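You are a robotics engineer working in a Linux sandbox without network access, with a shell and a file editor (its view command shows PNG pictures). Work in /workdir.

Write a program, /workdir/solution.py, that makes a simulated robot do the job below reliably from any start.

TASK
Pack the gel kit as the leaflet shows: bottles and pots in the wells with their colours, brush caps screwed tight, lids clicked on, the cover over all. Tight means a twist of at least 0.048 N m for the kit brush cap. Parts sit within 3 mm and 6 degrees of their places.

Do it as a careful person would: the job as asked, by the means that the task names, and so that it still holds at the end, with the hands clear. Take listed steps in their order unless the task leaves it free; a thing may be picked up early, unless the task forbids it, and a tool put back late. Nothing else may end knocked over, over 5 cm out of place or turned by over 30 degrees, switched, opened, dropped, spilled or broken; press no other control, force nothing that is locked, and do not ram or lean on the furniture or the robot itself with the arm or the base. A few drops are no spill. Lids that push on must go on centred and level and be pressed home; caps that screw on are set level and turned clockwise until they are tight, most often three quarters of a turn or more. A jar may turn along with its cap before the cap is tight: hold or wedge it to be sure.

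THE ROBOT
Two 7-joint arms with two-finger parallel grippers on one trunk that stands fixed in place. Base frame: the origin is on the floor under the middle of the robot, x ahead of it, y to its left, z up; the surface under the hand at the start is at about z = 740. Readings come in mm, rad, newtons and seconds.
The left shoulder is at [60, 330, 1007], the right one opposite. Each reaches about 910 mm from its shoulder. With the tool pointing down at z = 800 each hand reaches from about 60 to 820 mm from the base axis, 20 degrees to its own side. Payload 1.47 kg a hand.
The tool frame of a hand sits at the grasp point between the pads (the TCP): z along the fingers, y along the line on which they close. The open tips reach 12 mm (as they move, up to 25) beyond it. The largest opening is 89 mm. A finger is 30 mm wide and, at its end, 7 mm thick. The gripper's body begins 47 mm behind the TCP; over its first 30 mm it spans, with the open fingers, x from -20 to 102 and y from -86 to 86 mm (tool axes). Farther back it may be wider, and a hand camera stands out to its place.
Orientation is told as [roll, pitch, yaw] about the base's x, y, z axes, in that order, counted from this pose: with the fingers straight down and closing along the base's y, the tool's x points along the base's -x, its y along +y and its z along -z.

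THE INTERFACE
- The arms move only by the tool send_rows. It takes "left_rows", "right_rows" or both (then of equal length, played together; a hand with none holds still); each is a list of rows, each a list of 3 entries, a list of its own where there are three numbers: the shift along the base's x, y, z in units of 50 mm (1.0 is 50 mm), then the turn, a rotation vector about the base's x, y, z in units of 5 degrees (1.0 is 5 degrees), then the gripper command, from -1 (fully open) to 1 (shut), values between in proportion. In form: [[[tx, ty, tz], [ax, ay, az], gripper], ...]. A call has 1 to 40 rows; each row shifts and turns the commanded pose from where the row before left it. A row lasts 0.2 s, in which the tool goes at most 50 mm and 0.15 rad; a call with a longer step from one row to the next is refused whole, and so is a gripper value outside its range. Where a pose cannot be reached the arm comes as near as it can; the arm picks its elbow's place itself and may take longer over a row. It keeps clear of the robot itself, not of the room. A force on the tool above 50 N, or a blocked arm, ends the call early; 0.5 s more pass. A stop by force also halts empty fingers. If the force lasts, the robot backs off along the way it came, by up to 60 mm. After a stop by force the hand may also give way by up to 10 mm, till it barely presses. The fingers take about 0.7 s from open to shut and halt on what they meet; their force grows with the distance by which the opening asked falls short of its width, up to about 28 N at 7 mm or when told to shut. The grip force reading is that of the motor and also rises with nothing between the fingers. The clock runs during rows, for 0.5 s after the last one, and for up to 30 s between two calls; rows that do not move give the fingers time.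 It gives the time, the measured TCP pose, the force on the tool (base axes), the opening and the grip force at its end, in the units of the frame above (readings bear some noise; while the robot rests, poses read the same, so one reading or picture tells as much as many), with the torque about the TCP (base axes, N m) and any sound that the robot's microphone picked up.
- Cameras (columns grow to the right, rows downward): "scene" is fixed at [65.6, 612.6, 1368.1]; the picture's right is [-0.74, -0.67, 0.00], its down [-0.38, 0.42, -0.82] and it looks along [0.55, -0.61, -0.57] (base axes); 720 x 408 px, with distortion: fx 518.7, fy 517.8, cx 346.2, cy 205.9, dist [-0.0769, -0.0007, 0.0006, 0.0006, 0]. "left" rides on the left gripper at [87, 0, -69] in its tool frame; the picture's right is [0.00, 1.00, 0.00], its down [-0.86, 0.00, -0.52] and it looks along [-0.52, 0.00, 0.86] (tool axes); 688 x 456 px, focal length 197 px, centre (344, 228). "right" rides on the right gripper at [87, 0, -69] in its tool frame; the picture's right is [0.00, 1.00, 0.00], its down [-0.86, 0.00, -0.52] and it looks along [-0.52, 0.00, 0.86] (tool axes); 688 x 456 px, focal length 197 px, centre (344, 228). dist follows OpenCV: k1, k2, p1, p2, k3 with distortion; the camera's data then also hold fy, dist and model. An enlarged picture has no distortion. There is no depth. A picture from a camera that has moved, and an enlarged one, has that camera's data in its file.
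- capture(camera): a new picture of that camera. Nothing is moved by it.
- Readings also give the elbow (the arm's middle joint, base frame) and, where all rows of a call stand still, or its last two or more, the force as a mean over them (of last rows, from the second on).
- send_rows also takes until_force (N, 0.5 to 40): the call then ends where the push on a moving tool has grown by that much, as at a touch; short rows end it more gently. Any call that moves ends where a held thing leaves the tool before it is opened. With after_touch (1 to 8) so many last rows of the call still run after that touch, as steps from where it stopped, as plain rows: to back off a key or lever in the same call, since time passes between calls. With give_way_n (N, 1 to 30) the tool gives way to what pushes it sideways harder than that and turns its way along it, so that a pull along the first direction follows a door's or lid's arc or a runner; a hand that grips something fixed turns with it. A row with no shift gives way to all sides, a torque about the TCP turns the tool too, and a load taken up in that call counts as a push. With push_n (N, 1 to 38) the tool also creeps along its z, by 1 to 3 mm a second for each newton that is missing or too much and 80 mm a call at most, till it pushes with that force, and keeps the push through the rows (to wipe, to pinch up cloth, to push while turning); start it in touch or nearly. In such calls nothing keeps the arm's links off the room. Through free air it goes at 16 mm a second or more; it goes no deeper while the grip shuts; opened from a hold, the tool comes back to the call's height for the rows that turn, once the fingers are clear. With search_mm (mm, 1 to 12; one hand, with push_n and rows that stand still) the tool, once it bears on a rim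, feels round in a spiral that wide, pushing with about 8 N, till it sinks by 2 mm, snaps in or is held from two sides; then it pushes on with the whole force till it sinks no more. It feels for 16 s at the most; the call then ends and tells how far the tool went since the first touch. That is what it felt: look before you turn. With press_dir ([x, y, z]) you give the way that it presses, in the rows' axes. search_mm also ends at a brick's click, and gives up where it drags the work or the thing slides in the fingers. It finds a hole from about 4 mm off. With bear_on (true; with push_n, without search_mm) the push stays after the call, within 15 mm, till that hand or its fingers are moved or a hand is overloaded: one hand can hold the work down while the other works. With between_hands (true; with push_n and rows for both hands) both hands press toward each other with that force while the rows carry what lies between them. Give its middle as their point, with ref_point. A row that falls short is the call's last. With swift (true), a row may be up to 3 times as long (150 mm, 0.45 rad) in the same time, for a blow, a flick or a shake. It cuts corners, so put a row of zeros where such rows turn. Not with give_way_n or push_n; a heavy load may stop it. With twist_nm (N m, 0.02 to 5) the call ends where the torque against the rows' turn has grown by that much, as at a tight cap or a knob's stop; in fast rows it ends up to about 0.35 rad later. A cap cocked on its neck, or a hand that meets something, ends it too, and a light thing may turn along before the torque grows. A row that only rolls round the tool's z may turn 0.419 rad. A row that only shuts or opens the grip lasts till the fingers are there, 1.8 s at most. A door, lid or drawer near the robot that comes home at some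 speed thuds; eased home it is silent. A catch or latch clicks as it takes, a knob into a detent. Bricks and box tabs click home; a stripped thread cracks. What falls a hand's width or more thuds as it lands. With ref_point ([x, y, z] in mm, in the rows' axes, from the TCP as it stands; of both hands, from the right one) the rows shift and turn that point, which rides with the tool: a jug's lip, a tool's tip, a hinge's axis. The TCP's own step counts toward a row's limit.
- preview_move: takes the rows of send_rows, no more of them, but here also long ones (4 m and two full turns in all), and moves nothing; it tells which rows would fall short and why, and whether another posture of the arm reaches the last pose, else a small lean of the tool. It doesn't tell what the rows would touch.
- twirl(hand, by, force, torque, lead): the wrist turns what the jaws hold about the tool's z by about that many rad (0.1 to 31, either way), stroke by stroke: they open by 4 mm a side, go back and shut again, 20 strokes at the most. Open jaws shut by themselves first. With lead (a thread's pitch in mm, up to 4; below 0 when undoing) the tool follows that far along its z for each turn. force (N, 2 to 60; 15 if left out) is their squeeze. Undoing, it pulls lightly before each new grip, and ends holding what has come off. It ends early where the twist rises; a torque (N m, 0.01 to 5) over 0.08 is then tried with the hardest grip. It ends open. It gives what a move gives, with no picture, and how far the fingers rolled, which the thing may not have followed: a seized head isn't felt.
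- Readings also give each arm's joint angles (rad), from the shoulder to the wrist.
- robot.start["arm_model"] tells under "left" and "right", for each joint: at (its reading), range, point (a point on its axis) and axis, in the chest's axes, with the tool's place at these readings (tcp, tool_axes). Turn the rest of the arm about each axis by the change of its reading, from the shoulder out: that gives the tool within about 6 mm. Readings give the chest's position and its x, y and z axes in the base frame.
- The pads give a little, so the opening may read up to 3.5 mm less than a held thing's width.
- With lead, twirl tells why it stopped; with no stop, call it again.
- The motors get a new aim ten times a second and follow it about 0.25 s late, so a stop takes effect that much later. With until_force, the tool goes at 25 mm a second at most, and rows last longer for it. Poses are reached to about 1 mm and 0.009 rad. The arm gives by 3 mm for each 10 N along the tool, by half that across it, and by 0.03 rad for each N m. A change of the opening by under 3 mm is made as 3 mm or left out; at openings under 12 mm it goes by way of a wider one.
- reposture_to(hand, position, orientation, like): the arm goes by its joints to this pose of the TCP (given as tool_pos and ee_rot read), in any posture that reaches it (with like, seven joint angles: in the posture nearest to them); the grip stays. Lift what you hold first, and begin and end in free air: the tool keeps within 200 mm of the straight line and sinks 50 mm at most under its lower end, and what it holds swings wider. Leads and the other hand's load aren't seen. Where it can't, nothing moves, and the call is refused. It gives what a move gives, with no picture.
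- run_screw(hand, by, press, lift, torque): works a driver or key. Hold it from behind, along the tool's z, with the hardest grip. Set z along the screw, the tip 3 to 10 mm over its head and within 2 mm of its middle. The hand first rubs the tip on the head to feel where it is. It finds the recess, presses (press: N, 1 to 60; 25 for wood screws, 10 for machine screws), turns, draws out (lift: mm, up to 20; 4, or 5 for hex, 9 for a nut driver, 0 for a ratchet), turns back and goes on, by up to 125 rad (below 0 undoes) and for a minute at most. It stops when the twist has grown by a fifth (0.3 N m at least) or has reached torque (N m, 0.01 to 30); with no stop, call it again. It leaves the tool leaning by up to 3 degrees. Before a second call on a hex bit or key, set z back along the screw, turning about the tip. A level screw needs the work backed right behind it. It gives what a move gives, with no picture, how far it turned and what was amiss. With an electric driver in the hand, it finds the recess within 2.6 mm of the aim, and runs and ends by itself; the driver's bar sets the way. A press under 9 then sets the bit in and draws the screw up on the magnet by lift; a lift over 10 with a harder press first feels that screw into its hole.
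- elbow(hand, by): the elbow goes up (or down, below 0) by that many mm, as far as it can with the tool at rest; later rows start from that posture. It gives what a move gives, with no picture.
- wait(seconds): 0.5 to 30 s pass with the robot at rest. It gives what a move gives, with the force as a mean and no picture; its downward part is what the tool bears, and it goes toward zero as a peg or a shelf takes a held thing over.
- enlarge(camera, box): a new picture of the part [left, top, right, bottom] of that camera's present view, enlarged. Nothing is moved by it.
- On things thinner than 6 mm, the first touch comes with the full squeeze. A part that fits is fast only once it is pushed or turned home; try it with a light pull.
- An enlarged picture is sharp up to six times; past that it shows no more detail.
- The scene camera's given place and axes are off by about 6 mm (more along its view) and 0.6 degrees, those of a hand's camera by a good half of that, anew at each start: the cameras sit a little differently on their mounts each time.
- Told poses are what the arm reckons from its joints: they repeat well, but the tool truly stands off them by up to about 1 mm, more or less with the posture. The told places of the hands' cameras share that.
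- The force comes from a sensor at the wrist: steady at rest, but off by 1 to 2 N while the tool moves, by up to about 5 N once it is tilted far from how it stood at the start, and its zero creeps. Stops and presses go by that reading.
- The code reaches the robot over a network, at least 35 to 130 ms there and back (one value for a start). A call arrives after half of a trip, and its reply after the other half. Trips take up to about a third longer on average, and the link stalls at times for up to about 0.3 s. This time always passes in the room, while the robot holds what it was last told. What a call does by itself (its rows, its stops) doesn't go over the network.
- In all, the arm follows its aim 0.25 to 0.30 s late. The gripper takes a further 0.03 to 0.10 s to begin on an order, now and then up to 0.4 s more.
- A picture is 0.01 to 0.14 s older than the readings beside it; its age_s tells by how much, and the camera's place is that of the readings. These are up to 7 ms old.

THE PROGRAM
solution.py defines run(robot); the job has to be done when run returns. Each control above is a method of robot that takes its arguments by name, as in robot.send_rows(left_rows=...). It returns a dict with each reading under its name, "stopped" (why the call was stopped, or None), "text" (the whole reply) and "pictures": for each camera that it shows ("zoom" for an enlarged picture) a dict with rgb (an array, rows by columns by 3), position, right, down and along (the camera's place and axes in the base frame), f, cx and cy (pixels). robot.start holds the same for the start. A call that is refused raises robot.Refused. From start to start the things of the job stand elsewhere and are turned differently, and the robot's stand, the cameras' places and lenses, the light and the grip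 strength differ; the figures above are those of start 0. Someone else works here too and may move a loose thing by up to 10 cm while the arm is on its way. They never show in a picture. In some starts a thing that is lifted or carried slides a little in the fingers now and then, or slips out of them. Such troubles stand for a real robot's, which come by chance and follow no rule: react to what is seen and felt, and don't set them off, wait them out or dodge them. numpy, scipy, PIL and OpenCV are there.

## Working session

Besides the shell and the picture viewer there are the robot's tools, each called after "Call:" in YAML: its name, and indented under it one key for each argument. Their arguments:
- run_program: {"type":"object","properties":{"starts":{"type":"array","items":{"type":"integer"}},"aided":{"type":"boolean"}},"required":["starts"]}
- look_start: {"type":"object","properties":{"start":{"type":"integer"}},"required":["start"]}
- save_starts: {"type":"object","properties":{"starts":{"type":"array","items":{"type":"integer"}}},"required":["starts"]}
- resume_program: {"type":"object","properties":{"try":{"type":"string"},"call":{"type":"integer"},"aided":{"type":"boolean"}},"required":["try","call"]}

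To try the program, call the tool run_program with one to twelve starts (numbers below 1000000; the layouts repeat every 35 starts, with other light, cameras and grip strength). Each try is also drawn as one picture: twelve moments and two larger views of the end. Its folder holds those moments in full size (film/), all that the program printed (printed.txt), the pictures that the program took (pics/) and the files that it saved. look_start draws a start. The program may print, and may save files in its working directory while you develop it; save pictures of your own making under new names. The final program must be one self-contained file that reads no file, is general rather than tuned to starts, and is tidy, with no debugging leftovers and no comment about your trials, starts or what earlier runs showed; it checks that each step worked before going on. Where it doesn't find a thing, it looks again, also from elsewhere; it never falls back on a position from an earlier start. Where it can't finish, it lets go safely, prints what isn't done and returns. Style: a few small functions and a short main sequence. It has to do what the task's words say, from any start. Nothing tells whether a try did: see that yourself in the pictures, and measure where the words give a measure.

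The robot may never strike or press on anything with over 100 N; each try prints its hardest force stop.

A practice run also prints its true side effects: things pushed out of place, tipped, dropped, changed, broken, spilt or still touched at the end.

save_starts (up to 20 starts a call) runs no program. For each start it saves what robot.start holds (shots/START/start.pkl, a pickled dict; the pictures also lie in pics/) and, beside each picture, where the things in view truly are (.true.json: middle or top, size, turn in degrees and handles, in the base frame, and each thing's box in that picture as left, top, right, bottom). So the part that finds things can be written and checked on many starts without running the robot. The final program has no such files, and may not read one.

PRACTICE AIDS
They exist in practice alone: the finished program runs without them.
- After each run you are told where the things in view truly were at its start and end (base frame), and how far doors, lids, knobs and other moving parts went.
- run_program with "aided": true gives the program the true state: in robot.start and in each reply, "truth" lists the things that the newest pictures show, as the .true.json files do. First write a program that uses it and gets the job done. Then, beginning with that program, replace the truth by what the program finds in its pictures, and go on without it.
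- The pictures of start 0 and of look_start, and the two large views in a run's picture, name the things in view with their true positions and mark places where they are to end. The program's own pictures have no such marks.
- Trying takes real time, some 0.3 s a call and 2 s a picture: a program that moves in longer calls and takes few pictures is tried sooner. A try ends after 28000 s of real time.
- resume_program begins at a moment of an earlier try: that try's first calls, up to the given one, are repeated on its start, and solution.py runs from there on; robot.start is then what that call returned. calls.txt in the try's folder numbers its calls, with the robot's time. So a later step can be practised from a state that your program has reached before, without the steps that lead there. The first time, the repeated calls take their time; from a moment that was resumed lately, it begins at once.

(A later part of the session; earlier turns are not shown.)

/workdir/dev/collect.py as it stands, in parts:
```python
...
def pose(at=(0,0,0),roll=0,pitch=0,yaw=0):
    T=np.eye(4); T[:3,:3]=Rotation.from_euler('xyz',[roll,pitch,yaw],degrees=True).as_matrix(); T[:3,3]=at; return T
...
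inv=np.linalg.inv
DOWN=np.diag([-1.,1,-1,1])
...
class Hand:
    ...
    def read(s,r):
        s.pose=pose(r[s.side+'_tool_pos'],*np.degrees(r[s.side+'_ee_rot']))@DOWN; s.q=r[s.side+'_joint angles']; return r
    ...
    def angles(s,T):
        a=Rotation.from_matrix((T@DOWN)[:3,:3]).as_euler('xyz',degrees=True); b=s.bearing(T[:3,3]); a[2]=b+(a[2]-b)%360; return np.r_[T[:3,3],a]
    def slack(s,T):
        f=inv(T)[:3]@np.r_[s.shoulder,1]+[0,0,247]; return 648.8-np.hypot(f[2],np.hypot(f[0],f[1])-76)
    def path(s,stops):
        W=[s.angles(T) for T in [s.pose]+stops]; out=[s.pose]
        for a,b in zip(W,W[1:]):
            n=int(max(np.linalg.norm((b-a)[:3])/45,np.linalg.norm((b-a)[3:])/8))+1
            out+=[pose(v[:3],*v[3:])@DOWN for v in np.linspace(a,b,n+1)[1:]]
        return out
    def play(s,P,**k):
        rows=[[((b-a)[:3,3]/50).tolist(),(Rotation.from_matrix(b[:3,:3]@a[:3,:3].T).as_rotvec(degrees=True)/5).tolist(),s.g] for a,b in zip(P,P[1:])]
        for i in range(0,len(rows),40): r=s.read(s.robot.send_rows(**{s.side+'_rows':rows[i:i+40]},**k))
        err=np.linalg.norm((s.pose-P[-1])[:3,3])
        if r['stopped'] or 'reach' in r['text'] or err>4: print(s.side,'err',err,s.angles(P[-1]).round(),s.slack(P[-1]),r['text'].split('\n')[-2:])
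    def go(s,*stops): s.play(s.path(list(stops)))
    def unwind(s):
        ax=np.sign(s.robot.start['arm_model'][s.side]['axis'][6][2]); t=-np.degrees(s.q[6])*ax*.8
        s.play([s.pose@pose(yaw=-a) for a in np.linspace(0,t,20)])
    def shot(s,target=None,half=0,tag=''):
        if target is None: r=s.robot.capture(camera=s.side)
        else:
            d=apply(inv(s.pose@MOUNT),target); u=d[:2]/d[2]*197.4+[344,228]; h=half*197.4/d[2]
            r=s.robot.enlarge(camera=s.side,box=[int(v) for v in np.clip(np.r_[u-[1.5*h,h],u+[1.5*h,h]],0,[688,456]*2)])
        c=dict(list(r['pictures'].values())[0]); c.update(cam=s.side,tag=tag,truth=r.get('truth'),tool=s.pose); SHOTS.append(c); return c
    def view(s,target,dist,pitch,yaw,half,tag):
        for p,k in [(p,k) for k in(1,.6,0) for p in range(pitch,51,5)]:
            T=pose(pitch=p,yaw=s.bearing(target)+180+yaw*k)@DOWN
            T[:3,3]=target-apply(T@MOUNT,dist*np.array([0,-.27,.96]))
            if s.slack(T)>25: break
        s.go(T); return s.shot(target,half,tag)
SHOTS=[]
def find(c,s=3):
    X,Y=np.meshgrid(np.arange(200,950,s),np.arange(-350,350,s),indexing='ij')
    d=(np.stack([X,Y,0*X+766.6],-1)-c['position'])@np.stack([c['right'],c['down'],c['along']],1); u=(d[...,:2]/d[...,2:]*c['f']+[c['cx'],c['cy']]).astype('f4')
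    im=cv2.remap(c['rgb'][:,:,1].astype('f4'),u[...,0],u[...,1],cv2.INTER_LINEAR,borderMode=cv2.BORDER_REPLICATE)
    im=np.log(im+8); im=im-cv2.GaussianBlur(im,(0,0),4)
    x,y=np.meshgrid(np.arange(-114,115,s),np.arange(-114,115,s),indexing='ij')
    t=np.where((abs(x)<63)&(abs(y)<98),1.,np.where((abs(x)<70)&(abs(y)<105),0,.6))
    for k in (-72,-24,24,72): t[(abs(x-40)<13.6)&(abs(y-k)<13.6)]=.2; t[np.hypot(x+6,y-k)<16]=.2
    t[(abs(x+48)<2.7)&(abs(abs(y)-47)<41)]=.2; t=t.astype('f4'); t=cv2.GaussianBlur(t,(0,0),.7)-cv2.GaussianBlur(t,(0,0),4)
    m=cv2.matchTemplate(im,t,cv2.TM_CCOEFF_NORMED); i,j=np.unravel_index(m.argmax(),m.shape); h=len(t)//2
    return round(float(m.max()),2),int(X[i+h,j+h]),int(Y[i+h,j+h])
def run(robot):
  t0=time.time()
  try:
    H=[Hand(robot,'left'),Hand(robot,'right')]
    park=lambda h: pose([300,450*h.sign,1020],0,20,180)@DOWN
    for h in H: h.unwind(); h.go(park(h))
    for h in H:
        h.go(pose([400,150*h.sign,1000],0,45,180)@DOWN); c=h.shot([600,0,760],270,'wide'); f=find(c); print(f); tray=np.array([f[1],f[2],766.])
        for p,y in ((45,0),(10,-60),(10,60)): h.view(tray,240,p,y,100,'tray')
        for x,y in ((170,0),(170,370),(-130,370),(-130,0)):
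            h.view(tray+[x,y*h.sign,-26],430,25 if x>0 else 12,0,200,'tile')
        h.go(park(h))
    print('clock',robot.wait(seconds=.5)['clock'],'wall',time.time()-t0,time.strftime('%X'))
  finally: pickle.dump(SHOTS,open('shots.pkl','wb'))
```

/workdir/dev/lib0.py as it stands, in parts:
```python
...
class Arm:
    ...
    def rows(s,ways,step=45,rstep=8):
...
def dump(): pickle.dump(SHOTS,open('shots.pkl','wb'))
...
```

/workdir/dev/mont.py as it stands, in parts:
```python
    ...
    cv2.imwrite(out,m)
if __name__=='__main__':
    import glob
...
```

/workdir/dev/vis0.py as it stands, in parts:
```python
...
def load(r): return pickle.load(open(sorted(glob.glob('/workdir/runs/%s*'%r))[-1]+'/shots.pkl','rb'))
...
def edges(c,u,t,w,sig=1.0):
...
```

```bash
cd /workdir; python - <<'E'
s=open('dev/collect.py').read()
s=s[:s.index('def run(robot)')]
s=s.replace("""        for i in range(0,len(rows),40): r=""","""        pv=s.robot.preview_move(**{s.side+'_rows':rows[:40]})
        if 'every row is in reach' not in pv['text']: print('   PV',pv['text'][-400:])
        for i in range(0,len(rows),40): r=""")
i=s.index("        if r['stopped'] or 'reach'"); j=s.index('\n',i)
s=s[:i]+"        print(s.side[0],s.angles(P[-1]).round(),'err',round(err),'slack',round(s.slack(P[-1])),'q',np.degrees(s.q).round(),'el',np.round(r[s.side+'_elbow']),[l for l in r['text'].split('\\n') if 'reach' in l or 'short' in l or 'allow' in l])"+s[j:]
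s=s.replace("s.go(T); return s.shot(target,half,tag)","s.go(T)")
s+='''
def run(robot):
    np.set_printoptions(suppress=True,linewidth=200)
    H=[Hand(robot,'left'),Hand(robot,'right')]
    park=lambda h: pose([300,450*h.sign,1020],0,20,180)@DOWN
    for h in H: h.unwind(); h.go(park(h))
    for h in H:
        h.go(pose([400,150*h.sign,1000],0,45,180)@DOWN); tray=np.array([677,1,766.])
        for p,y in ((45,0),(10,-60),(10,60)): h.view(tray,240,p,y,100,'tray')
        for x,y in ((170,0),(170,370)):
            h.view(tray+[x,y*h.sign,-26],430,25 if x>0 else 12,0,200,'tile')
        h.go(park(h))
'''
open('solution.py','w').write(s)
E
```

```text
(no output)
```

Call:
run_program:
  starts: [3]
  aided: true

```text
start 3: the program ran to its end; ended at 52 s after 36 calls; force stops 0; side effects: none; picture: runs/011_start3/film.png
truly, at the start (base frame, mm): red kit bottle middle [456.0, 102.0, 760.0], turned 27.0 degrees; pink kit bottle middle [571.0, 313.0, 760.0], turned 42.0 degrees; purple kit bottle middle [845.0, 232.0, 760.0], turned -175.0 degrees; teal kit bottle middle [781.0, 52.0, 760.0], turned 164.0 degrees; gold glitter pot middle [640.0, -435.0, 755.0], turned -167.0 degrees; silver glitter pot middle [579.0, 2.0, 755.0], turned 88.0 degrees; blue glitter pot middle [671.0, -243.0, 755.0], turned 39.0 degrees; buffing block middle [684.0, -185.0, 768.0], turned 93.0 degrees; mini emery board middle [515.0, 82.0, 757.0], turned -90.0 degrees; mini emery board middle [515.0, -22.0, 757.0], turned -90.0 degrees; clear kit cover middle [756.0, 393.0, 786.0], turned 176.0 degrees; kit brush cap middle [525.0, -297.0, 749.0], turned 166.0 degrees; kit brush cap middle [601.0, -225.0, 749.0], turned 139.0 degrees; kit brush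 cap middle [825.0, -33.0, 749.0], turned -54.0 degrees; kit brush cap middle [838.0, -151.0, 749.0], turned -95.0 degrees; pot lid middle [830.0, -245.0, 745.0], turned -70.0 degrees
truly, at the end (base frame, mm): red kit bottle middle [456.0, 102.0, 760.0], turned 27.0 degrees; pink kit bottle middle [571.0, 313.0, 760.0], turned 42.0 degrees; purple kit bottle middle [845.0, 232.0, 760.0], turned -175.0 degrees; teal kit bottle middle [781.0, 52.0, 760.0], turned 164.0 degrees; gold glitter pot middle [640.0, -435.0, 755.0], turned -167.0 degrees; silver glitter pot middle [579.0, 2.0, 755.0], turned 88.0 degrees; blue glitter pot middle [671.0, -243.0, 755.0], turned 39.0 degrees; buffing block middle [684.0, -185.0, 768.0], turned 93.0 degrees; mini emery board middle [515.0, 82.0, 757.0], turned -90.0 degrees; mini emery board middle [515.0, -22.0, 757.0], turned -90.0 degrees; clear kit cover middle [756.0, 393.0, 786.0], turned 176.0 degrees; kit brush cap middle [525.0, -297.0, 749.0], turned 166.0 degrees; kit brush cap middle [601.0, -225.0, 749.0], turned 139.0 degrees; kit brush cap middle [825.0, -33.0, 749.0], turned -54.0 degrees; kit brush cap middle [838.0, -151.0, 749.0], turned -95.0 degrees; pot lid middle [830.0, -245.0, 745.0], turned -70.0 degrees
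6, -0.349]"]
   PV left hand would fall short: row 1, 2, 3, 4, 5 (row 1: the arm is stretched; short by 35.0 mm and 0.052 rad; another posture of the arm reaches the last pose)
l [ 736.   47. 1063.    0.   25.  157.] err 187 slack 37 q [-145.  -69.  124.   27. -120.  -77.  152.] el [ 319.  205. 1085.] ['left hand out of reach, approached as far as the arm can: row 1 (row 1: the arm is stretched; short by 35.0 mm and 0.052 rad)', "left joints allow a turn about the tool's z of: [5.76, -0.524]"]
   PV left hand would fall short: row 5, 6, 7, 8, 9 (row 5: the arm is stretched; short by 21.0 mm and 0.035 rad; another posture of the arm reaches the last pose)
l [ 727.  365. 1063.    0.   25.  183.] err 188 slack 96 q [-155.  -65.  102.   33. -103.  -84.  154.] el [ 326.  263. 1122.] ['left hand out of reach, approached as far as the arm can: row 5 (row 5: the arm is stretched; short by 21.0 mm and 0.035 rad)', "left joints allow a turn about the tool's z of: [5.76, -0.349]"]
l [ 300.  450. 1020.    0.   20.  180.] err 1 slack 394 q [ -94.  -35.   32.  136. -141.  -70.  102.] el [  96.  199. 1272.] ["left joints allow a turn about the tool's z of: [5.585, -1.745]"]
r [ 400. -150. 1000.    0.   45.  180.] err 0 slack 428 q [  7. -47.  30. 164. -10.  21.  45.] el [-124. -328. 1241.] ["right joints allow a turn about the tool's z of: [3.142, -4.538]"]
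r [562. -60. 863.   0.  45. 208.] err 2 slack 306 q [-119.  -23.  136.  136.  -41.  -27.   44.] el [ 165. -214. 1260.] ["right joints allow a turn about the tool's z of: [2.967, -5.236]"]
r [634.  28. 920.   0.  10. 148.] err 1 slack 47 q [-129.  -45.  152.   66.   11.   69.   60.] el [ 228. -158. 1183.] ["right joints allow a turn about the tool's z of: [2.269, -4.189]"]
r [675. -50. 920.   0.  10. 268.] err 1 slack 47 q [-140.  -45.  148.   65.   34.   74.  -81.] el [ 261. -196. 1181.] ["right joints allow a turn about the tool's z of: [4.538, -1.745]"]
r [ 736.  -46. 1063.    0.   25.  203.] err 1 slack 37 q [-131.  -43.  131.   60.   37.   64.  -15.] el [ 237. -185. 1197.] ["right joints allow a turn about the tool's z of: [3.491, -2.967]"]
r [ 727. -363. 1063.    0.   25.  177.] err 1 slack 96 q [-137.  -31.  119.   85.   36.   57.  -20.] el [ 218. -246. 1245.] ["right joints allow a turn about the tool's z of: [3.665, -2.967]"]
r [ 300. -450. 1020.    0.   20.  180.] err 1 slack 394 q [-60. -62.  16. 156.  30.  74. -57.] el [ -46. -120. 1189.] ["right joints allow a turn about the tool's z of: [4.887, -3.665]"]
```

```bash
cd /workdir; cut -c1-200 runs/011_start3/printed.txt | head -12; python - <<'E'
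import pickle,numpy as np
d=pickle.load(open('shots/3/start.pkl','rb'))
for s in('left','right'): print(d['arm_model'][s], d[s+'_joint angles'])
E
```

```text
l [445. 125. 988.   0.   0. 121.] err 0 slack 223 q [ 32.  -7.  -4. 121.  -1.  66. -31.] el [  76.  324. 1304.] ["left joints allow a turn about the tool's z of: [2.443, -3.491]"]
l [ 300.  450. 1020.    0.   20.  180.] err 1 slack 394 q [ -5. -65. -22. 157. -15.  67. -14.] el [-187.  328. 1174.] ["left joints allow a turn about the tool's z of: [3.665, -4.887]"]
r [ 361. -288. 1086.    0.    0.  249.] err 1 slack 250 q [ 41. -38. -23. 127. -14.  88. -46.] el [ -32. -438. 1269.] ["right joints allow a turn about the tool's z of: [5.585, -3.491]"]
r [ 300. -450. 1020.    0.   20.  180.] err 1 slack 394 q [  3. -68. -26. 157. -22.  69.  -8.] el [-192. -367. 1160.] ["right joints allow a turn about the tool's z of: [4.887, -3.665]"]
l [ 400.  150. 1000.    0.   45.  180.] err 1 slack 428 q [  3. -48.  35. 164.  -0.  21.  38.] el [-132.  311. 1233.] ["left joints allow a turn about the tool's z of: [4.538, -3.142]"]
l [562.  62. 863.   0.  45. 152.] err 1 slack 307 q [-120.  -23.  137.  136.  -41.  -26.   43.] el [ 166.  216. 1261.] ["left joints allow a turn about the tool's z of: [5.236, -2.967]"]
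   PV left hand would fall short: row 6, 7, 8, 9 (row 6: the arm is stretched; short by 6.0 mm and 0.052 rad; another posture of the arm reaches the last pose)
l [675.  52. 920.   0.  10.  92.] err 49 slack 48 q [-155.  -69.  142.   26. -125.  -78.  122.] el [ 335.  238. 1075.] ['left hand out of reach, approached as far as the arm can: row 6 (row 6: the arm
   PV left hand would fall short: row 4, 5, 6, 7, 8, 9, 10, 11, 12, 13 (row 4: the arm is stretched; short by 4.0 mm and 0.07 rad; another posture of the arm reaches the last pose)
l [634. -26. 920.   0.  10. 212.] err 62 slack 48 q [-146.  -69.  126.   27. -122.  -76.  153.] el [ 320.  206. 1083.] ['left hand out of reach, approached as far as the arm can: row 4 (row 4: the arm
   PV left hand would fall short: row 1, 2, 3, 4, 5 (row 1: the arm is stretched; short by 35.0 mm and 0.052 rad; another posture of the arm reaches the last pose)
l [ 736.   47. 1063.    0.   25.  157.] err 187 slack 37 q [-145.  -69.  124.   27. -120.  -77.  152.] el [ 319.  205. 1085.] ['left hand out of reach, approached as far as the arm can: row 1 (row 1: 
{'at': [0.70459, -0.12601, -0.20665, 2.11708, -0.02845, 1.1486, -2.63126], 'range': [[-3.05433, 3.05433], [-2.02458, 2.05949], [-3.05433, 3.05433], [-0.05236, 3.15905], [-3.05433, 3.05433], [-1.65806, 3.10669], [-3.05433, 3.05433]], 'point': [[60.0, 330.0, 0.0], [60.0, 330.0, 0.0], [31.9, 353.9, 290.7], [77.7, 329.1, 297.1], [379.0, 162.7, 227.3], [379.0, 162.7, 227.3], [445.2, 125.5, 130.3]], 'axis': [[0.0, 0.0, -1.0], [0.6477, 0.7619, 0.0], [0.0958, -0.0815, -0.9921], [0.4788, 0.8776, -0.0258], [-0.7955, 0.4461, 0.4102], [0.4892, 0.8722, 0.0002], [0.0003, -0.0004, 1.0]], 'slides': [False, False, False, False, False, False, False], 'tcp': [445.2, 125.6, -19.5], 'tool_axes': [[-1.0, 0.0007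, 0.0003], [0.0007, 1.0, 0.0004], [-0.0003, 0.0004, -1.0]]} [0.705, -0.126, -0.206, 2.117, -0.028, 1.148, -2.632]
{'at': [1.25384, -0.87511, -0.6737, 2.19109, -0.50248, 1.68651, -2.42548], 'range': [[-3.05433, 3.05433], [-2.02458, 2.05949], [-3.05433, 3.05433], [-0.05236, 3.15905], [-3.05433, 3.05433], [-1.65806, 3.10669], [-3.05433, 3.05433]], 'point': [[60.0, -330.0, 0.0], [60.0, -330.0, 0.0], [-10.1, -543.7, 187.8], [29.2, -528.9, 219.3], [304.2, -338.6, 326.3], [304.2, -338.6, 326.3], [361.5, -288.6, 229.4]], 'axis': [[0.0, 0.0, 1.0], [-0.9502, 0.3117, 0.0], [-0.2393, -0.7293, 0.641], [-0.618, 0.6236, 0.4788], [0.7485, 0.653, 0.1156], [-0.6574, 0.7535, 0.0005], [-0.0002, 0.0005, -1.0]], 'slides': [False, False, False, False, False, False, False], 'tcp': [361.4, -288.5, 79.6], 'tool_axes': [[-1.0, -0.0013, 0.0002], [-0.0013, 1.0, 0.0005], [-0.0002, 0.0005, -1.0]]} [1.253, -0.874, -0.674, 2.19, -0.503, 1.686, -2.426]
```

```bash
cd /workdir; ls runs/007_start0/film runs/011_start3/film; cat runs/011_start3/film/*.json | head -c 600
```

```text
runs/007_start0/film:
00_0s.png
01_12s.png
02_24s.png
03_40s.png
04_52s.png
05_64s.png
06_75s.png
07_86s.png
08_97s.png
09_117s.png
10_156s.png
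11_168s.png

runs/011_start3/film:
00_0s.png
01_7s.png
02_14s.png
03_14s.png
04_22s.png
05_27s.png
06_33s.png
07_38s.png
08_45s.png
09_45s.png
10_52s.png
11_52s.pngcat: 'runs/011_start3/film/*.json': No such file or directory
```

View /workdir/runs/011_start3/film.png

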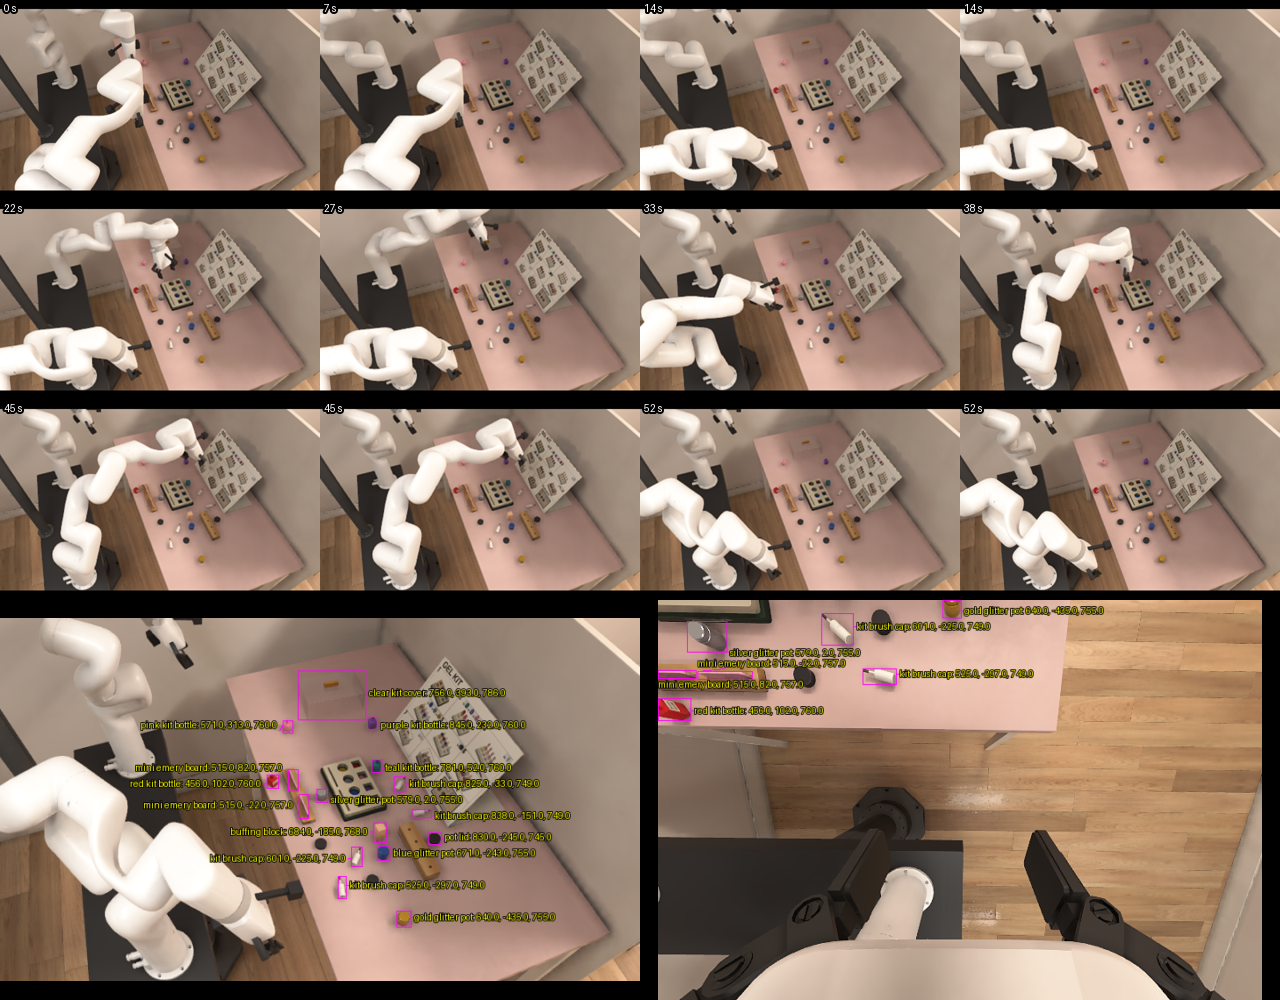

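```bash
mkdir -p /workdir/src; cd /workdir; cat > src/a_geometry.py <<'E'
"""Packs the gel kit with two arms, using the hand cameras and the wrist force sensors.

Lengths are in mm and angles in degrees. A pose is a 4 x 4 matrix in the base frame.
"""
import itertools
from dataclasses import dataclass, field

import cv2
import numpy as np
from numpy.linalg import inv, norm
from scipy.spatial.transform import Rotation

TABLE = 740.0
WELL_FLOOR = 12.0
TRAY_TOP = 26.6


class Setback(Exception):
    """A step did not work out and has to be planned anew."""


# ---------------------------------------------------------------- poses

def pose(at=(0, 0, 0), roll=0.0, pitch=0.0, yaw=0.0):
    (a, b, c), (d, e, f) = (wave(np.radians([roll, pitch, yaw])) for wave in (np.cos, np.sin))
    return np.array([[c * b, c * e * d - f * a, c * e * a + f * d, at[0]],
                     [f * b, f * e * d + c * a, f * e * a - c * d, at[1]],
                     [-e, b * d, b * a, at[2]],
                     [0, 0, 0, 1]])


def apply(frame, points):
    return np.asarray(points, float) @ frame[:3, :3].T + frame[:3, 3]


def shifted(frame, by):
    return pose(by) @ frame


def raised(frame, by):
    return shifted(frame, (0, 0, by))


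def moved(frame, by, turn):
    """The frame shifted, and turned about its own origin by a rotation vector in base axes."""
    result = shifted(frame, by)
    result[:3, :3] = cv2.Rodrigues(np.radians(np.asarray(turn, float)))[0] @ frame[:3, :3]
    return result


def difference(start, end):
    """The shift and the rotation vector that lead from one pose to another."""
    turn = Rotation.from_matrix(end[:3, :3] @ start[:3, :3].T).as_rotvec(degrees=True)
    return end[:3, 3] - start[:3, 3], turn


def grid(*axes):
    return np.stack(np.meshgrid(*axes, indexing="ij"), -1).reshape(-1, len(axes)).astype(float)


def spaced(low, high, step):
    return np.linspace(low, high, int(np.ceil((high - low) / step)) + 1)


# ---------------------------------------------------------------- shapes

def ring(length, width, radius, z, centre=(0, 0)):
    """The corners of a level rectangle with rounded corners, counter-clockwise."""
    steps = 9 if radius > 6 else 4
    angle = np.radians(grid([0, 90, 180, 270], np.linspace(0, 90, steps)))
    quarter = np.sign([np.cos(angle[:, 0] + 0.8), np.sin(angle[:, 0] + 0.8)]).T
    flat = quarter * [length / 2 - radius, width / 2 - radius] + centre
    flat += radius * np.c_[np.cos(angle.sum(1)), np.sin(angle.sum(1))]
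    return np.c_[flat, np.full(len(flat), z)]


def walk(loop, step):
    """Evenly spaced points along a closed line, and its direction at each."""
    legs = np.roll(loop, -1, 0) - loop
    lengths = norm(legs, axis=1)
    ends = np.cumsum(lengths)
    marks = np.arange(step / 2, ends[-1], step)
    leg = np.searchsorted(ends, marks)
    ways = legs[leg] / lengths[leg, None]
    return loop[leg] + ways * (marks - ends[leg] + lengths[leg])[:, None], ways


class Prism:
    """An upright prism with rounded corners and bevelled rims; a cylinder is one too."""

    def __init__(self, length, width, radius, bottom, top, bevel=0.0, top_bevel=0.0, centre=(0, 0)):
        self.middle = np.array([*centre, (bottom + top) / 2])
        self.half = np.array([length, width, top - bottom]) / 2
        self.radius = radius
        levels = [(bevel, bottom), (0, bottom + bevel), (0, top - top_bevel), (top_bevel, top)]
        rings = [ring(length - 2 * inset, width - 2 * inset, max(radius - inset, 0), z, centre) for inset, z in levels]
        self.corners = np.unique(np.vstack(rings).round(3), axis=0)
        self.face = rings[-1]

    def distance(self, points):
        """How far each point lies outside; negative inside."""
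        out = np.abs(points - self.middle) - self.half
        x, y = out[..., 0] + self.radius, out[..., 1] + self.radius
        side = np.hypot(x.clip(0), y.clip(0)) + np.maximum(x, y).clip(None, 0) - self.radius
        return np.hypot(side.clip(0), out[..., 2].clip(0)) + np.maximum(side, out[..., 2]).clip(None, 0)


def cylinder(diameter, *rest):
    return Prism(diameter, diameter, diameter / 2, *rest)
E
cat > tmp/c1.py <<'E'
import sys,glob,pickle; sys.path.insert(0,'/workdir/dev')
from vis0 import *
import json
runs=sorted(glob.glob('runs/009*')+glob.glob('runs/010*'))
for d in runs:
    S=pickle.load(open(d+'/shots.pkl','rb'))
    out=[]
    for cam in('left','right'):
        for c in S:
            if c['cam']==cam and c['tag']=='tile':
                im=c['rgb'].reshape(-1,3)[::7].astype(float); l=np.log(im+1); a=np.c_[l[:,0]-l[:,1],l[:,2]-l[:,1]]
                m=np.median(a,0)
                for k in range(5): k=np.linalg.norm(a-m,axis=1)<.06; m=np.median(a[k],0) if k.any() else m
                out.append('%3d %.2f %5.2f|'%(np.median(im[k,1]),*m))
    print(d[-7:],*out)
E
python tmp/c1.py
```

```text
start10  89 0.19 -0.09|  81 0.20 -0.09|  95 0.19 -0.08| 111 0.18 -0.08|  76 0.22 -0.11|  89 0.22 -0.11| 103 0.21 -0.11|  99 0.22 -0.11|
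start17 116 0.15 -0.04| 124 0.16 -0.05| 146 0.14 -0.04| 152 0.14 -0.03| 120 0.21 -0.09| 147 0.20 -0.08| 151 0.19 -0.07| 168 0.19 -0.08|
start31 121 0.27 -0.13| 101 0.28 -0.13| 131 0.26 -0.12| 130 0.25 -0.11| 103 0.18 -0.08| 114 0.17 -0.08| 151 0.15 -0.07| 128 0.16 -0.08|
_start8  93 0.11 -0.01|  90 0.12 -0.02| 101 0.11 -0.01| 115 0.10 -0.01|  88 0.17 -0.05| 100 0.17 -0.04| 127 0.16 -0.04| 106 0.17 -0.04|
start12 109 0.21 -0.13|  99 0.23 -0.13| 115 0.21 -0.12| 132 0.21 -0.12| 106 0.23 -0.13| 129 0.22 -0.12| 135 0.21 -0.11| 123 0.22 -0.12|
start13  94 0.20 -0.08|  95 0.21 -0.08| 114 0.20 -0.07| 116 0.19 -0.07| 115 0.21 -0.07| 124 0.21 -0.08| 145 0.19 -0.07| 136 0.20 -0.07|
start16 128 0.15 -0.01| 101 0.17 -0.02| 135 0.15 -0.01| 148 0.15 -0.01|  95 0.14  0.00| 110 0.14  0.00| 135 0.12  0.01| 126 0.13  0.00|
start20 113 0.19 -0.10| 104 0.21 -0.11| 128 0.19 -0.09| 125 0.17 -0.09| 110 0.23 -0.11| 130 0.23 -0.11| 156 0.21 -0.09| 126 0.22 -0.10|
start23 111 0.15 -0.04| 101 0.17 -0.05| 126 0.13 -0.03| 147 0.13 -0.03| 118 0.17 -0.04| 129 0.15 -0.04| 156 0.14 -0.03| 135 0.15 -0.03|
start28  99 0.29 -0.14|  90 0.30 -0.15| 104 0.29 -0.14| 118 0.28 -0.13|  99 0.18 -0.08| 114 0.18 -0.08| 138 0.16 -0.07| 129 0.17 -0.07|
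_start3 109 0.26 -0.10| 109 0.27 -0.12| 151 0.24 -0.10| 162 0.24 -0.10| 117 0.24 -0.08| 130 0.22 -0.08| 175 0.21 -0.07| 159 0.22 -0.07|
start33 134 0.20 -0.10| 109 0.22 -0.11| 133 0.20 -0.10| 146 0.19 -0.09| 117 0.25 -0.09| 122 0.25 -0.09| 154 0.22 -0.08| 137 0.23 -0.09|
_start4  98 0.20 -0.03| 103 0.21 -0.03| 122 0.19 -0.02| 120 0.18 -0.02| 100 0.20 -0.05| 114 0.18 -0.05| 141 0.16 -0.04| 124 0.17 -0.04|
_start6 105 0.18 -0.10| 101 0.19 -0.10| 114 0.18 -0.09| 122 0.17 -0.09|  94 0.20 -0.09| 109 0.20 -0.09| 130 0.18 -0.08| 117 0.19 -0.09|
_start7 112 0.20 -0.04| 105 0.21 -0.04| 141 0.19 -0.03| 150 0.18 -0.03| 107 0.17 -0.02| 120 0.17 -0.02| 135 0.15 -0.01| 131 0.16 -0.01|
_start9  96 0.20 -0.06|  89 0.21 -0.07| 118 0.18 -0.06| 136 0.17 -0.05| 104 0.21 -0.08| 124 0.20 -0.07| 157 0.19 -0.06| 147 0.19 -0.06|
```

```bash
cd /workdir; cat > tmp/vis1.py <<'E'
exec(open('/workdir/src/a_geometry.py').read())
import glob,pickle
np.set_printoptions(linewidth=200,suppress=True,precision=2)
class View:
    def __init__(self, picture, correction=np.eye(4)):
        self.told = pose(picture["position"])
        self.told[:3, :3] = Rotation.from_matrix(np.c_[picture["right"], picture["down"], picture["along"]]).as_matrix()
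        self.camera = self.told @ correction
        self.focal = picture["f"]
        self.centre = np.array([picture["cx"], picture["cy"]]) - 0.5
        self.rgb=picture['rgb']
        self.image = np.log(cv2.GaussianBlur(picture["rgb"].astype("f4"), (0, 0), 1.0) + 15)
    def pixels(self, points):
        local = apply(inv(self.camera), points)
        return local[..., :2] / local[..., 2:].clip(1) * self.focal + self.centre
    def inside(self, px, m=4):
        return ((px > m) & (px < np.array(self.image.shape[1::-1]) - m - 1)).all(-1)
    def sample(self, image, px):
        px=np.asarray(px,'f4')
        return cv2.remap(image, px[..., 0], px[..., 1], cv2.INTER_LINEAR, borderMode=cv2.BORDER_REPLICATE)
WELLS=[ring(27.3,27.3,0,TRAY_TOP,(40,y)) for y in(72,24,-24,-72)]+[ring(33.2,33.2,16.6,TRAY_TOP,(-6,y)) for y in(72,24,-24)]+[ring(25.4,25.4,0,TRAY_TOP,(-6,-72))]+[ring(5.3,81.4,0,TRAY_TOP,(-48,y)) for y in(47,-47)]
OUT=ring(126,196,5,TRAY_TOP)
RP,RW=map(np.vstack,zip(*[walk(l,5) for l in WELLS+[OUT[::-1]]]))
def match(view,where,P,W,reach,signed):
    px=view.pixels(apply(where,P)); t=view.pixels(apply(where,P+.1*W))-px; t/=norm(t,axis=1)[:,None]+1e-9
    n=t[:,::-1]*[-1,1]
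    s=np.arange(-reach-1.5,reach+1.6,.5)
    prof=sum(view.sample(view.image,px[:,None]+s[:,None]*n[:,None]+o*t[:,None]) for o in(-2,0,2))/3
    g=prof[:,2:]-prof[:,:-2]; s=s[1:-1]
    g=g.sum(2).clip(0)/3**.5 if signed else norm(g,axis=2)
    peak=(g[:,1:-1]>=g[:,2:])&(g[:,1:-1]>g[:,:-2])
    val=peak*np.sqrt(g[:,1:-1])*np.exp(-.5*(s[1:-1]/reach)**2)
    k=val.argmax(1)+1; i=np.arange(len(P)); a,b,c=g[i,k-1],g[i,k],g[i,k+1]
    off=s[k]+.25*(a-c)/np.minimum(a-2*b+c,-1e-6)
    ok=peak[i,k-1]&(b>.02)&view.inside(px)
    return P[ok],(px+off[:,None]*n)[ok],n[ok],len(P)
def refine(views,edges,place,spread,reaches,signed=False):
    x=np.zeros(len(spread)); spread=np.array(spread,float)
    for reach in reaches:
        M=[match(v,place(v,x),*edges(v,place(v,x)),reach,signed) for v in views]
        def res(x): return np.concatenate([((v.pixels(apply(place(v,x),P))-hit)*n).sum(1) for v,(P,hit,n,_) in zip(views,M)])
        r=res(x); J=np.stack([res(x+d)-r for d in np.eye(len(x))*.01],1)*100; dx=0*x
        for it in range(5):
            w=1/(1+((r+J@dx)/max(.6,reach/3))**2)**2*.2
            dx=-np.linalg.solve(J.T*w@J+np.diag(spread**-2),J.T*w@r+x/spread**2)
        x=x+dx
    r=res(x); return x,(abs(r)<1).sum()/sum(m[3] for m in M),np.median(abs(r))
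def tray_guess(view,step=3):
    xs,ys=np.arange(200,1000,step),np.arange(-450,450,step)
    px=view.pixels(grid(xs,ys,[TABLE+TRAY_TOP])).reshape(len(xs),len(ys),2)
    sharp=lambda im: cv2.GaussianBlur(im,(0,0),.7)-cv2.GaussianBlur(im,(0,0),4)
    im=sharp(view.sample(view.image[...,1],px)); best=[]
    for yaw in range(-180,180,4):
        t=np.full((77,77),.6,'f4')
        for loop,sh in [(ring(140,210,5,0),0),(OUT,1)]+[(w,.2) for w in WELLS]:
            cv2.fillConvexPoly(t,((apply(pose(yaw=yaw),loop)[:,1::-1]/step+38)*16).astype('i4'),sh,shift=4)
        m=cv2.matchTemplate(im,sharp(t),cv2.TM_CCOEFF_NORMED); i,j=np.unravel_index(m.argmax(),m.shape)
        best.append((m.max(),xs[i+38],ys[j+38],yaw))
    return max(best)
def calibrate(pics,T0):
    V=[View(p) for p in pics]
    corr=lambda x: pose(x[3:6],*x[6:9])@np.diag([1,1,1+x[9]/100,1])
    def place(v,x): return v.told@inv(corr(x))@inv(v.told)@T0@pose([x[0],x[1],x[10]],yaw=x[2])
    x,sup,med=refine(V,lambda v,T:(RP,RW),place,[15,15,3,5,5,5,.7,.7,.7,.5,.5],(30,24,18,14,10,7,5,3,2,2),True)
    return x,sup,med,corr(x),T0@pose([x[0],x[1],0],yaw=x[2])
if __name__=='__main__':
  import time; CAL={}
  for d in sorted(glob.glob('runs/009*')+glob.glob('runs/010*')):
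    S=pickle.load(open(d+'/shots.pkl','rb'))
    for cam in('left','right'):
        P=[c for c in S if c['cam']==cam]; t=time.time()
        g=tray_guess(View(P[0])); x,sup,med,C,T=calibrate(P[1:4],pose([g[1],g[2],TABLE],yaw=g[3]))
        CAL[d,cam]=C,T
        print(d[-7:],cam[0],np.array(g),'tray',T[:2,3],'%.2f'%np.degrees(np.arctan2(T[1,0],T[0,0])),x[3:],'%.2f %.2f'%(sup,med),'%.1f'%(time.time()-t))
  pickle.dump(CAL,open('tmp/cal1.pkl','wb'))
E
python tmp/vis1.py
```

```text
start10 l [  0.79 476.   153.     0.  ] tray [481.19 150.34] 0.16 [ 2.73 -2.76  0.95  0.17  0.13 -0.27  0.02 -0.3 ] 0.71 0.43 0.4
start10 r [  0.7 476.  147.    0. ] tray [479.3  149.63] -0.33 [ 0.56 -2.29 -1.33  0.19 -0.16  0.13 -0.11  0.02] 0.89 0.30 0.4
start17 l [  0.64 434.   -99.     0.  ] tray [ 430.99 -100.26] -0.16 [-4.09  1.87 -3.8   0.1   0.15 -0.05 -0.16 -0.35] 0.74 0.39 0.4
start17 r [  0.72 431.   -99.     0.  ] tray [ 429.78 -100.02] -0.55 [-1.1  -0.49 -3.47  0.06 -0.01  0.3  -0.16 -0.39] 0.68 0.47 0.3
start31 l [  0.69 629.    45.     0.  ] tray [630.38  49.03] -0.49 [-2.77  0.15  3.22  0.06 -0.05  0.41  0.07  0.1 ] 0.75 0.40 0.3
start31 r [  0.67 623.    48.     0.  ] tray [631.06  50.64] 0.14 [ 2.08 -5.32  2.41 -0.02 -0.33 -0.17 -0.05 -0.62] 0.66 0.46 0.3
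_start8 l [  0.55 734.   -54.     0.  ] tray [729.49 -49.98] -0.35 [ 1.47 -1.63  8.69  0.14 -0.13  0.47  0.08 -0.27] 0.74 0.45 0.3
_start8 r [  0.57 725.   -51.     0.  ] tray [729.39 -51.19] 0.35 [-0.19 -1.25 -1.05  0.4   0.14 -0.35 -0.09 -0.24] 0.63 0.53 0.3
start12 l [  0.7 581.  -51.    0. ] tray [579.33 -50.31] 1.05 [-4.23 -0.34  0.43 -0.18  0.23 -0.6  -0.11 -0.92] 0.69 0.55 0.3
start12 r [  0.73 587.   -51.     0.  ] tray [581.36 -50.18] -0.10 [-2.06  2.15  0.89 -0.54 -0.12 -0.04 -0.04 -0.63] 0.62 0.46 0.3
start13 l [  0.69 626.    -3.     0.  ] tray [630.5   -0.76] 0.21 [-1.32 -1.35 -3.45  0.15 -0.17 -0.13 -0.27 -0.91] 0.77 0.43 0.3
start13 r [  0.7 629.    3.    0. ] tray [630.63   0.57] -0.14 [ 0.05 -2.4   5.11 -0.34  0.28 -0.23  0.05 -0.51] 0.59 0.61 0.3
start16 l [  0.73 578.     0.     0.  ] tray [580.9   -1.05] 0.22 [ 1.09 -2.29  2.21 -0.06  0.35 -0.28 -0.06 -0.42] 0.86 0.32 0.3
start16 r [  0.68 581.     6.     0.  ] tray [580.37   1.  ] -0.73 [-1.24 -0.69 10.94  0.2   0.1   0.5   0.22  0.23] 0.73 0.39 0.3
start20 l [  0.69 626.    96.     0.  ] tray [629.68 101.05] 0.24 [-2.89 -1.38  1.33  0.21  0.03 -0.    0.07 -0.11] 0.66 0.64 0.3
start20 r [  0.64 632.    96.     0.  ] tray [631.13 100.58] 0.46 [-1.18  2.34  0.64 -0.17 -0.36 -0.39  0.01  0.12] 0.63 0.42 0.3
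start23 l [  0.58 671.    54.     0.  ] tray [679.19  50.58] 0.07 [  1.97  -1.76 -11.07   0.14   0.1    0.06  -0.24  -0.04] 0.83 0.37 0.3
start23 r [  0.64 680.    45.     0.  ] tray [681.33  49.27] 0.20 [-3.75 -1.17 -1.41 -0.32 -0.04 -0.08 -0.11 -0.36] 0.93 0.29 0.3
start28 l [  0.64 638.    42.     0.  ] tray [630.03  48.9 ] -0.10 [-2.73  3.14  8.31 -0.26 -0.28  0.26  0.08 -0.08] 0.79 0.37 0.3
start28 r [  0.67 632.    51.     0.  ] tray [630.37  50.19] -0.28 [-0.71  1.23  2.27  0.04  0.13  0.35 -0.08 -0.4 ] 0.88 0.30 0.3
_start3 l [  0.62 674.     0.     0.  ] tray [678.49  -1.64] -0.25 [ 1.9   0.99 -0.3   0.5  -0.    0.2  -0.09 -0.19] 0.58 0.77 0.3
_start3 r [  0.64 683.     0.     0.  ] tray [679.75  -0.8 ] -0.31 [ 1.36  2.62  1.98  0.2   0.06 -0.22 -0.09 -0.63] 0.56 0.62 0.3
start33 l [  0.7 629.   96.    0. ] tray [629.95  99.92] -0.05 [-0.8  -0.16  4.25  0.11 -0.34  0.04  0.03 -0.29] 0.88 0.34 0.3
start33 r [  0.66 629.   102.     0.  ] tray [630.31  98.98] -0.29 [ 4.62 -0.85 -3.64  0.01  0.2  -0.03 -0.16 -0.51] 0.67 0.46 0.3
_start4 l [  0.67 623.    -6.     0.  ] tray [631.56  -0.5 ] -0.50 [-2.72 -4.94  0.86  0.08 -0.09 -0.    0.09  0.52] 0.69 0.43 0.3
_start4 r [  0.67 626.     3.     0.  ] tray [629.86   0.81] 0.25 [-0.19 -0.15  2.97  0.23  0.01  0.21 -0.08 -0.4 ] 0.89 0.31 0.3
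_start6 l [  0.69 629.    -6.     0.  ] tray [629.87   0.23] -0.11 [-0.49  0.67  0.24 -0.11 -0.56  0.02  0.13  0.3 ] 0.56 0.56 0.3
_start6 r [  0.69 629.     3.     0.  ] tray [630.61  -0.21] -0.03 [2.34 1.1  0.02 0.07 0.09 0.07 0.02 0.01] 0.75 0.38 0.4
_start7 l [  0.67 623.   -45.     0.  ] tray [629.22 -50.93] -0.32 [ 1.46  0.32 -3.32  0.29  0.28 -0.   -0.15 -0.19] 0.77 0.41 0.3
_start7 r [  0.66 623.   -48.     0.  ] tray [630.13 -49.15] -0.02 [ 1.98 -0.24 -2.88  0.52 -0.03  0.5  -0.11 -0.14] 0.77 0.47 0.3
_start9 l [  0.64 683.    48.     0.  ] tray [680.09  48.7 ] -0.42 [ 2.82  3.87 -4.53 -0.06 -0.05  0.15 -0.15 -0.2 ] 0.59 0.55 0.3
_start9 r [  0.65 674.    54.     0.  ] tray [679.5   50.19] 0.09 [ 2.72 -4.45 -0.25  0.14  0.2  -0.31 -0.08 -0.13] 0.69 0.53 0.4
```

```bash
cd /workdir; cat > tmp/c2.py <<'E'
exec(open('tmp/vis1.py').read().split("if __name__")[0])
CAL=pickle.load(open('tmp/cal1.pkl','rb'))
def model(t):
    n=t['name']; c=np.array(t['centre']); T=pose([c[0],c[1],740],yaw=t['yaw'])
    if 'bottle' in n: return n.split()[0],T,Prism(23,23,4,2,27)
    if 'glitter' in n: return n.split()[0],T,cylinder(26,2,29)
    if 'lid' in n: return 'lid',T,cylinder(30,2,10)
    if 'block' in n: return 'block',T,Prism(21,21,1,2,53)
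    if 'board' in n: return 'board',T,Prism(70,2,0,16,29)
    if 'cover' in n: return 'knob',T,Prism(46,9,0,78,91)
    if 'cap' in n: return 'cap',pose(c,yaw=t['yaw'])@pose(roll=90),cylinder(13,-2,27)
D={}
for d in sorted(glob.glob('runs/009*')+glob.glob('runs/010*')):
    S=pickle.load(open(d+'/shots.pkl','rb'))
    for c in S:
        if c['tag']!='tile': continue
        C,TR=CAL[d,c['cam']]; v=View(c,C)
        l=np.log(cv2.GaussianBlur(c['rgb'].astype('f4'),(0,0),1.2)+4); f=np.stack([l[...,0]-l[...,1],l[...,2]-l[...,1],l.mean(2)],-1)
        a=f.reshape(-1,3)[::7]; m=np.median(a,0)
        for k in range(5): k=np.linalg.norm((a-m)[:,:2],axis=1)<.06; m=np.median(a[k],0)
        f=f-m
        L=[model(t) for t in c['truth']]+[('rest',TR@pose([85,-270,0]),Prism(36,150,0,2,31)),('tray',TR,Prism(8,180,0,26,26.5,centre=(-32,0)))]
        for name,T,p in L:
            u=v.pixels(apply(T,p.corners))
            if not v.inside(u).all() or (name in('rest','tray') and False): continue
            mask=np.zeros(f.shape[:2],'u1'); cv2.fillConvexPoly(mask,cv2.convexHull(u.astype('i4')),1)
            D.setdefault(name,[]).append(f[mask>0])
        D.setdefault('table',[]).append(a[k][::20]-m)
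im=np.full((900,1200,3),255,'u1')
col=dict(red=(0,0,255),pink=(200,100,255),purple=(200,0,150),teal=(150,150,0),gold=(0,200,230),silver=(150,150,150),blue=(255,0,0),lid=(0,0,0),block=(100,170,255),board=(255,0,255),knob=(0,100,130),cap=(0,200,0),rest=(40,60,110),tray=(150,220,200),table=(255,200,0))
for n,L in D.items():
    M=np.array([np.median(x,0) for x in L]); A=np.vstack(L)
    print('%-7s'%n,len(L),'medians 2/50/98: rg',np.percentile(M[:,0],[2,50,98]),'bg',np.percentile(M[:,1],[2,50,98]),'L',np.percentile(M[:,2],[2,50,98]),'| px15/85',np.percentile(A,[15,85],axis=0).T.ravel())
    for p in A[np.random.randint(len(A),size=1500)]: cv2.circle(im,(int(500+p[0]*400),int(400-p[1]*350)),1,col[n],-1)
cv2.imwrite('tmp/a.png',im)
E
python tmp/c2.py
```

```text
silver  33 medians 2/50/98: rg [-0.19 -0.15 -0.08] bg [0.   0.05 0.08] L [-0.9  -0.24  0.4 ] | px15/85 [-0.17 -0.06  0.03  0.07 -0.63  0.01]
blue    30 medians 2/50/98: rg [-0.65 -0.59 -0.46] bg [0.61 0.66 0.69] L [-0.99 -0.64 -0.4 ] | px15/85 [-0.64 -0.28  0.51  0.69 -0.93 -0.48]
block   38 medians 2/50/98: rg [0.04 0.06 0.1 ] bg [-0.2  -0.17 -0.16] L [-0.32  0.07  0.25] | px15/85 [ 0.03  0.14 -0.21 -0.15 -0.42  0.23]
cap     144 medians 2/50/98: rg [-0.16 -0.12 -0.02] bg [-0.02 -0.    0.01] L [-0.44  0.06  0.4 ] | px15/85 [-0.15 -0.01 -0.02  0.01 -0.37  0.32]
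lid     38 medians 2/50/98: rg [-0.17 -0.12 -0.08] bg [-0.    0.04  0.06] L [-1.5  -1.05 -0.36] | px15/85 [-0.15 -0.07  0.01  0.05 -1.3  -0.65]
table   128 medians 2/50/98: rg [-0.  0.  0.] bg [-0. -0.  0.] L [-0.01 -0.    0.01] | px15/85 [-0.02  0.02 -0.01  0.01 -0.18  0.13]
pink    41 medians 2/50/98: rg [0.32 0.37 0.39] bg [0.18 0.22 0.24] L [-0.35 -0.12  0.  ] | px15/85 [ 0.28  0.41  0.15  0.25 -0.39  0.03]
red     37 medians 2/50/98: rg [0.26 1.13 1.38] bg [0.01 0.05 0.08] L [-1.14 -0.89 -0.62] | px15/85 [ 0.51  1.48  0.    0.1  -1.16 -0.55]
purple  42 medians 2/50/98: rg [0.   0.28 0.31] bg [0.05 0.71 0.76] L [-1.14 -0.42 -0.23] | px15/85 [ 0.16  0.32  0.43  0.8  -0.72 -0.25]
teal    38 medians 2/50/98: rg [-1.18 -0.95 -0.36] bg [0.01 0.04 0.05] L [-0.89 -0.66 -0.57] | px15/85 [-1.31 -0.33  0.02  0.06 -0.95 -0.49]
knob    21 medians 2/50/98: rg [0.06 0.11 0.14] bg [-0.72 -0.66 -0.58] L [-0.55 -0.3   0.11] | px15/85 [ 0.05  0.15 -0.71 -0.43 -0.52 -0.08]
gold    33 medians 2/50/98: rg [-0.04  0.09  0.12] bg [-1.04 -0.94 -0.48] L [-0.81 -0.47  0.39] | px15/85 [ 0.06  0.13 -1.04 -0.5  -0.8  -0.29]
board   85 medians 2/50/98: rg [0.01 0.15 0.22] bg [0.01 0.11 0.12] L [-1.   -0.03  0.13] | px15/85 [ 0.12  0.21  0.05  0.13 -0.5   0.11]
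tray    42 medians 2/50/98: rg [-0.13 -0.11 -0.1 ] bg [-0.1  -0.09 -0.07] L [-0.03  0.06  0.34] | px15/85 [-0.12 -0.1  -0.1  -0.08 -0.02  0.25]
rest    16 medians 2/50/98: rg [0.06 0.08 0.1 ] bg [-0.35 -0.34 -0.33] L [-0.39 -0.33 -0.23] | px15/85 [ 0.05  0.12 -0.38 -0.32 -0.45 -0.23]
```

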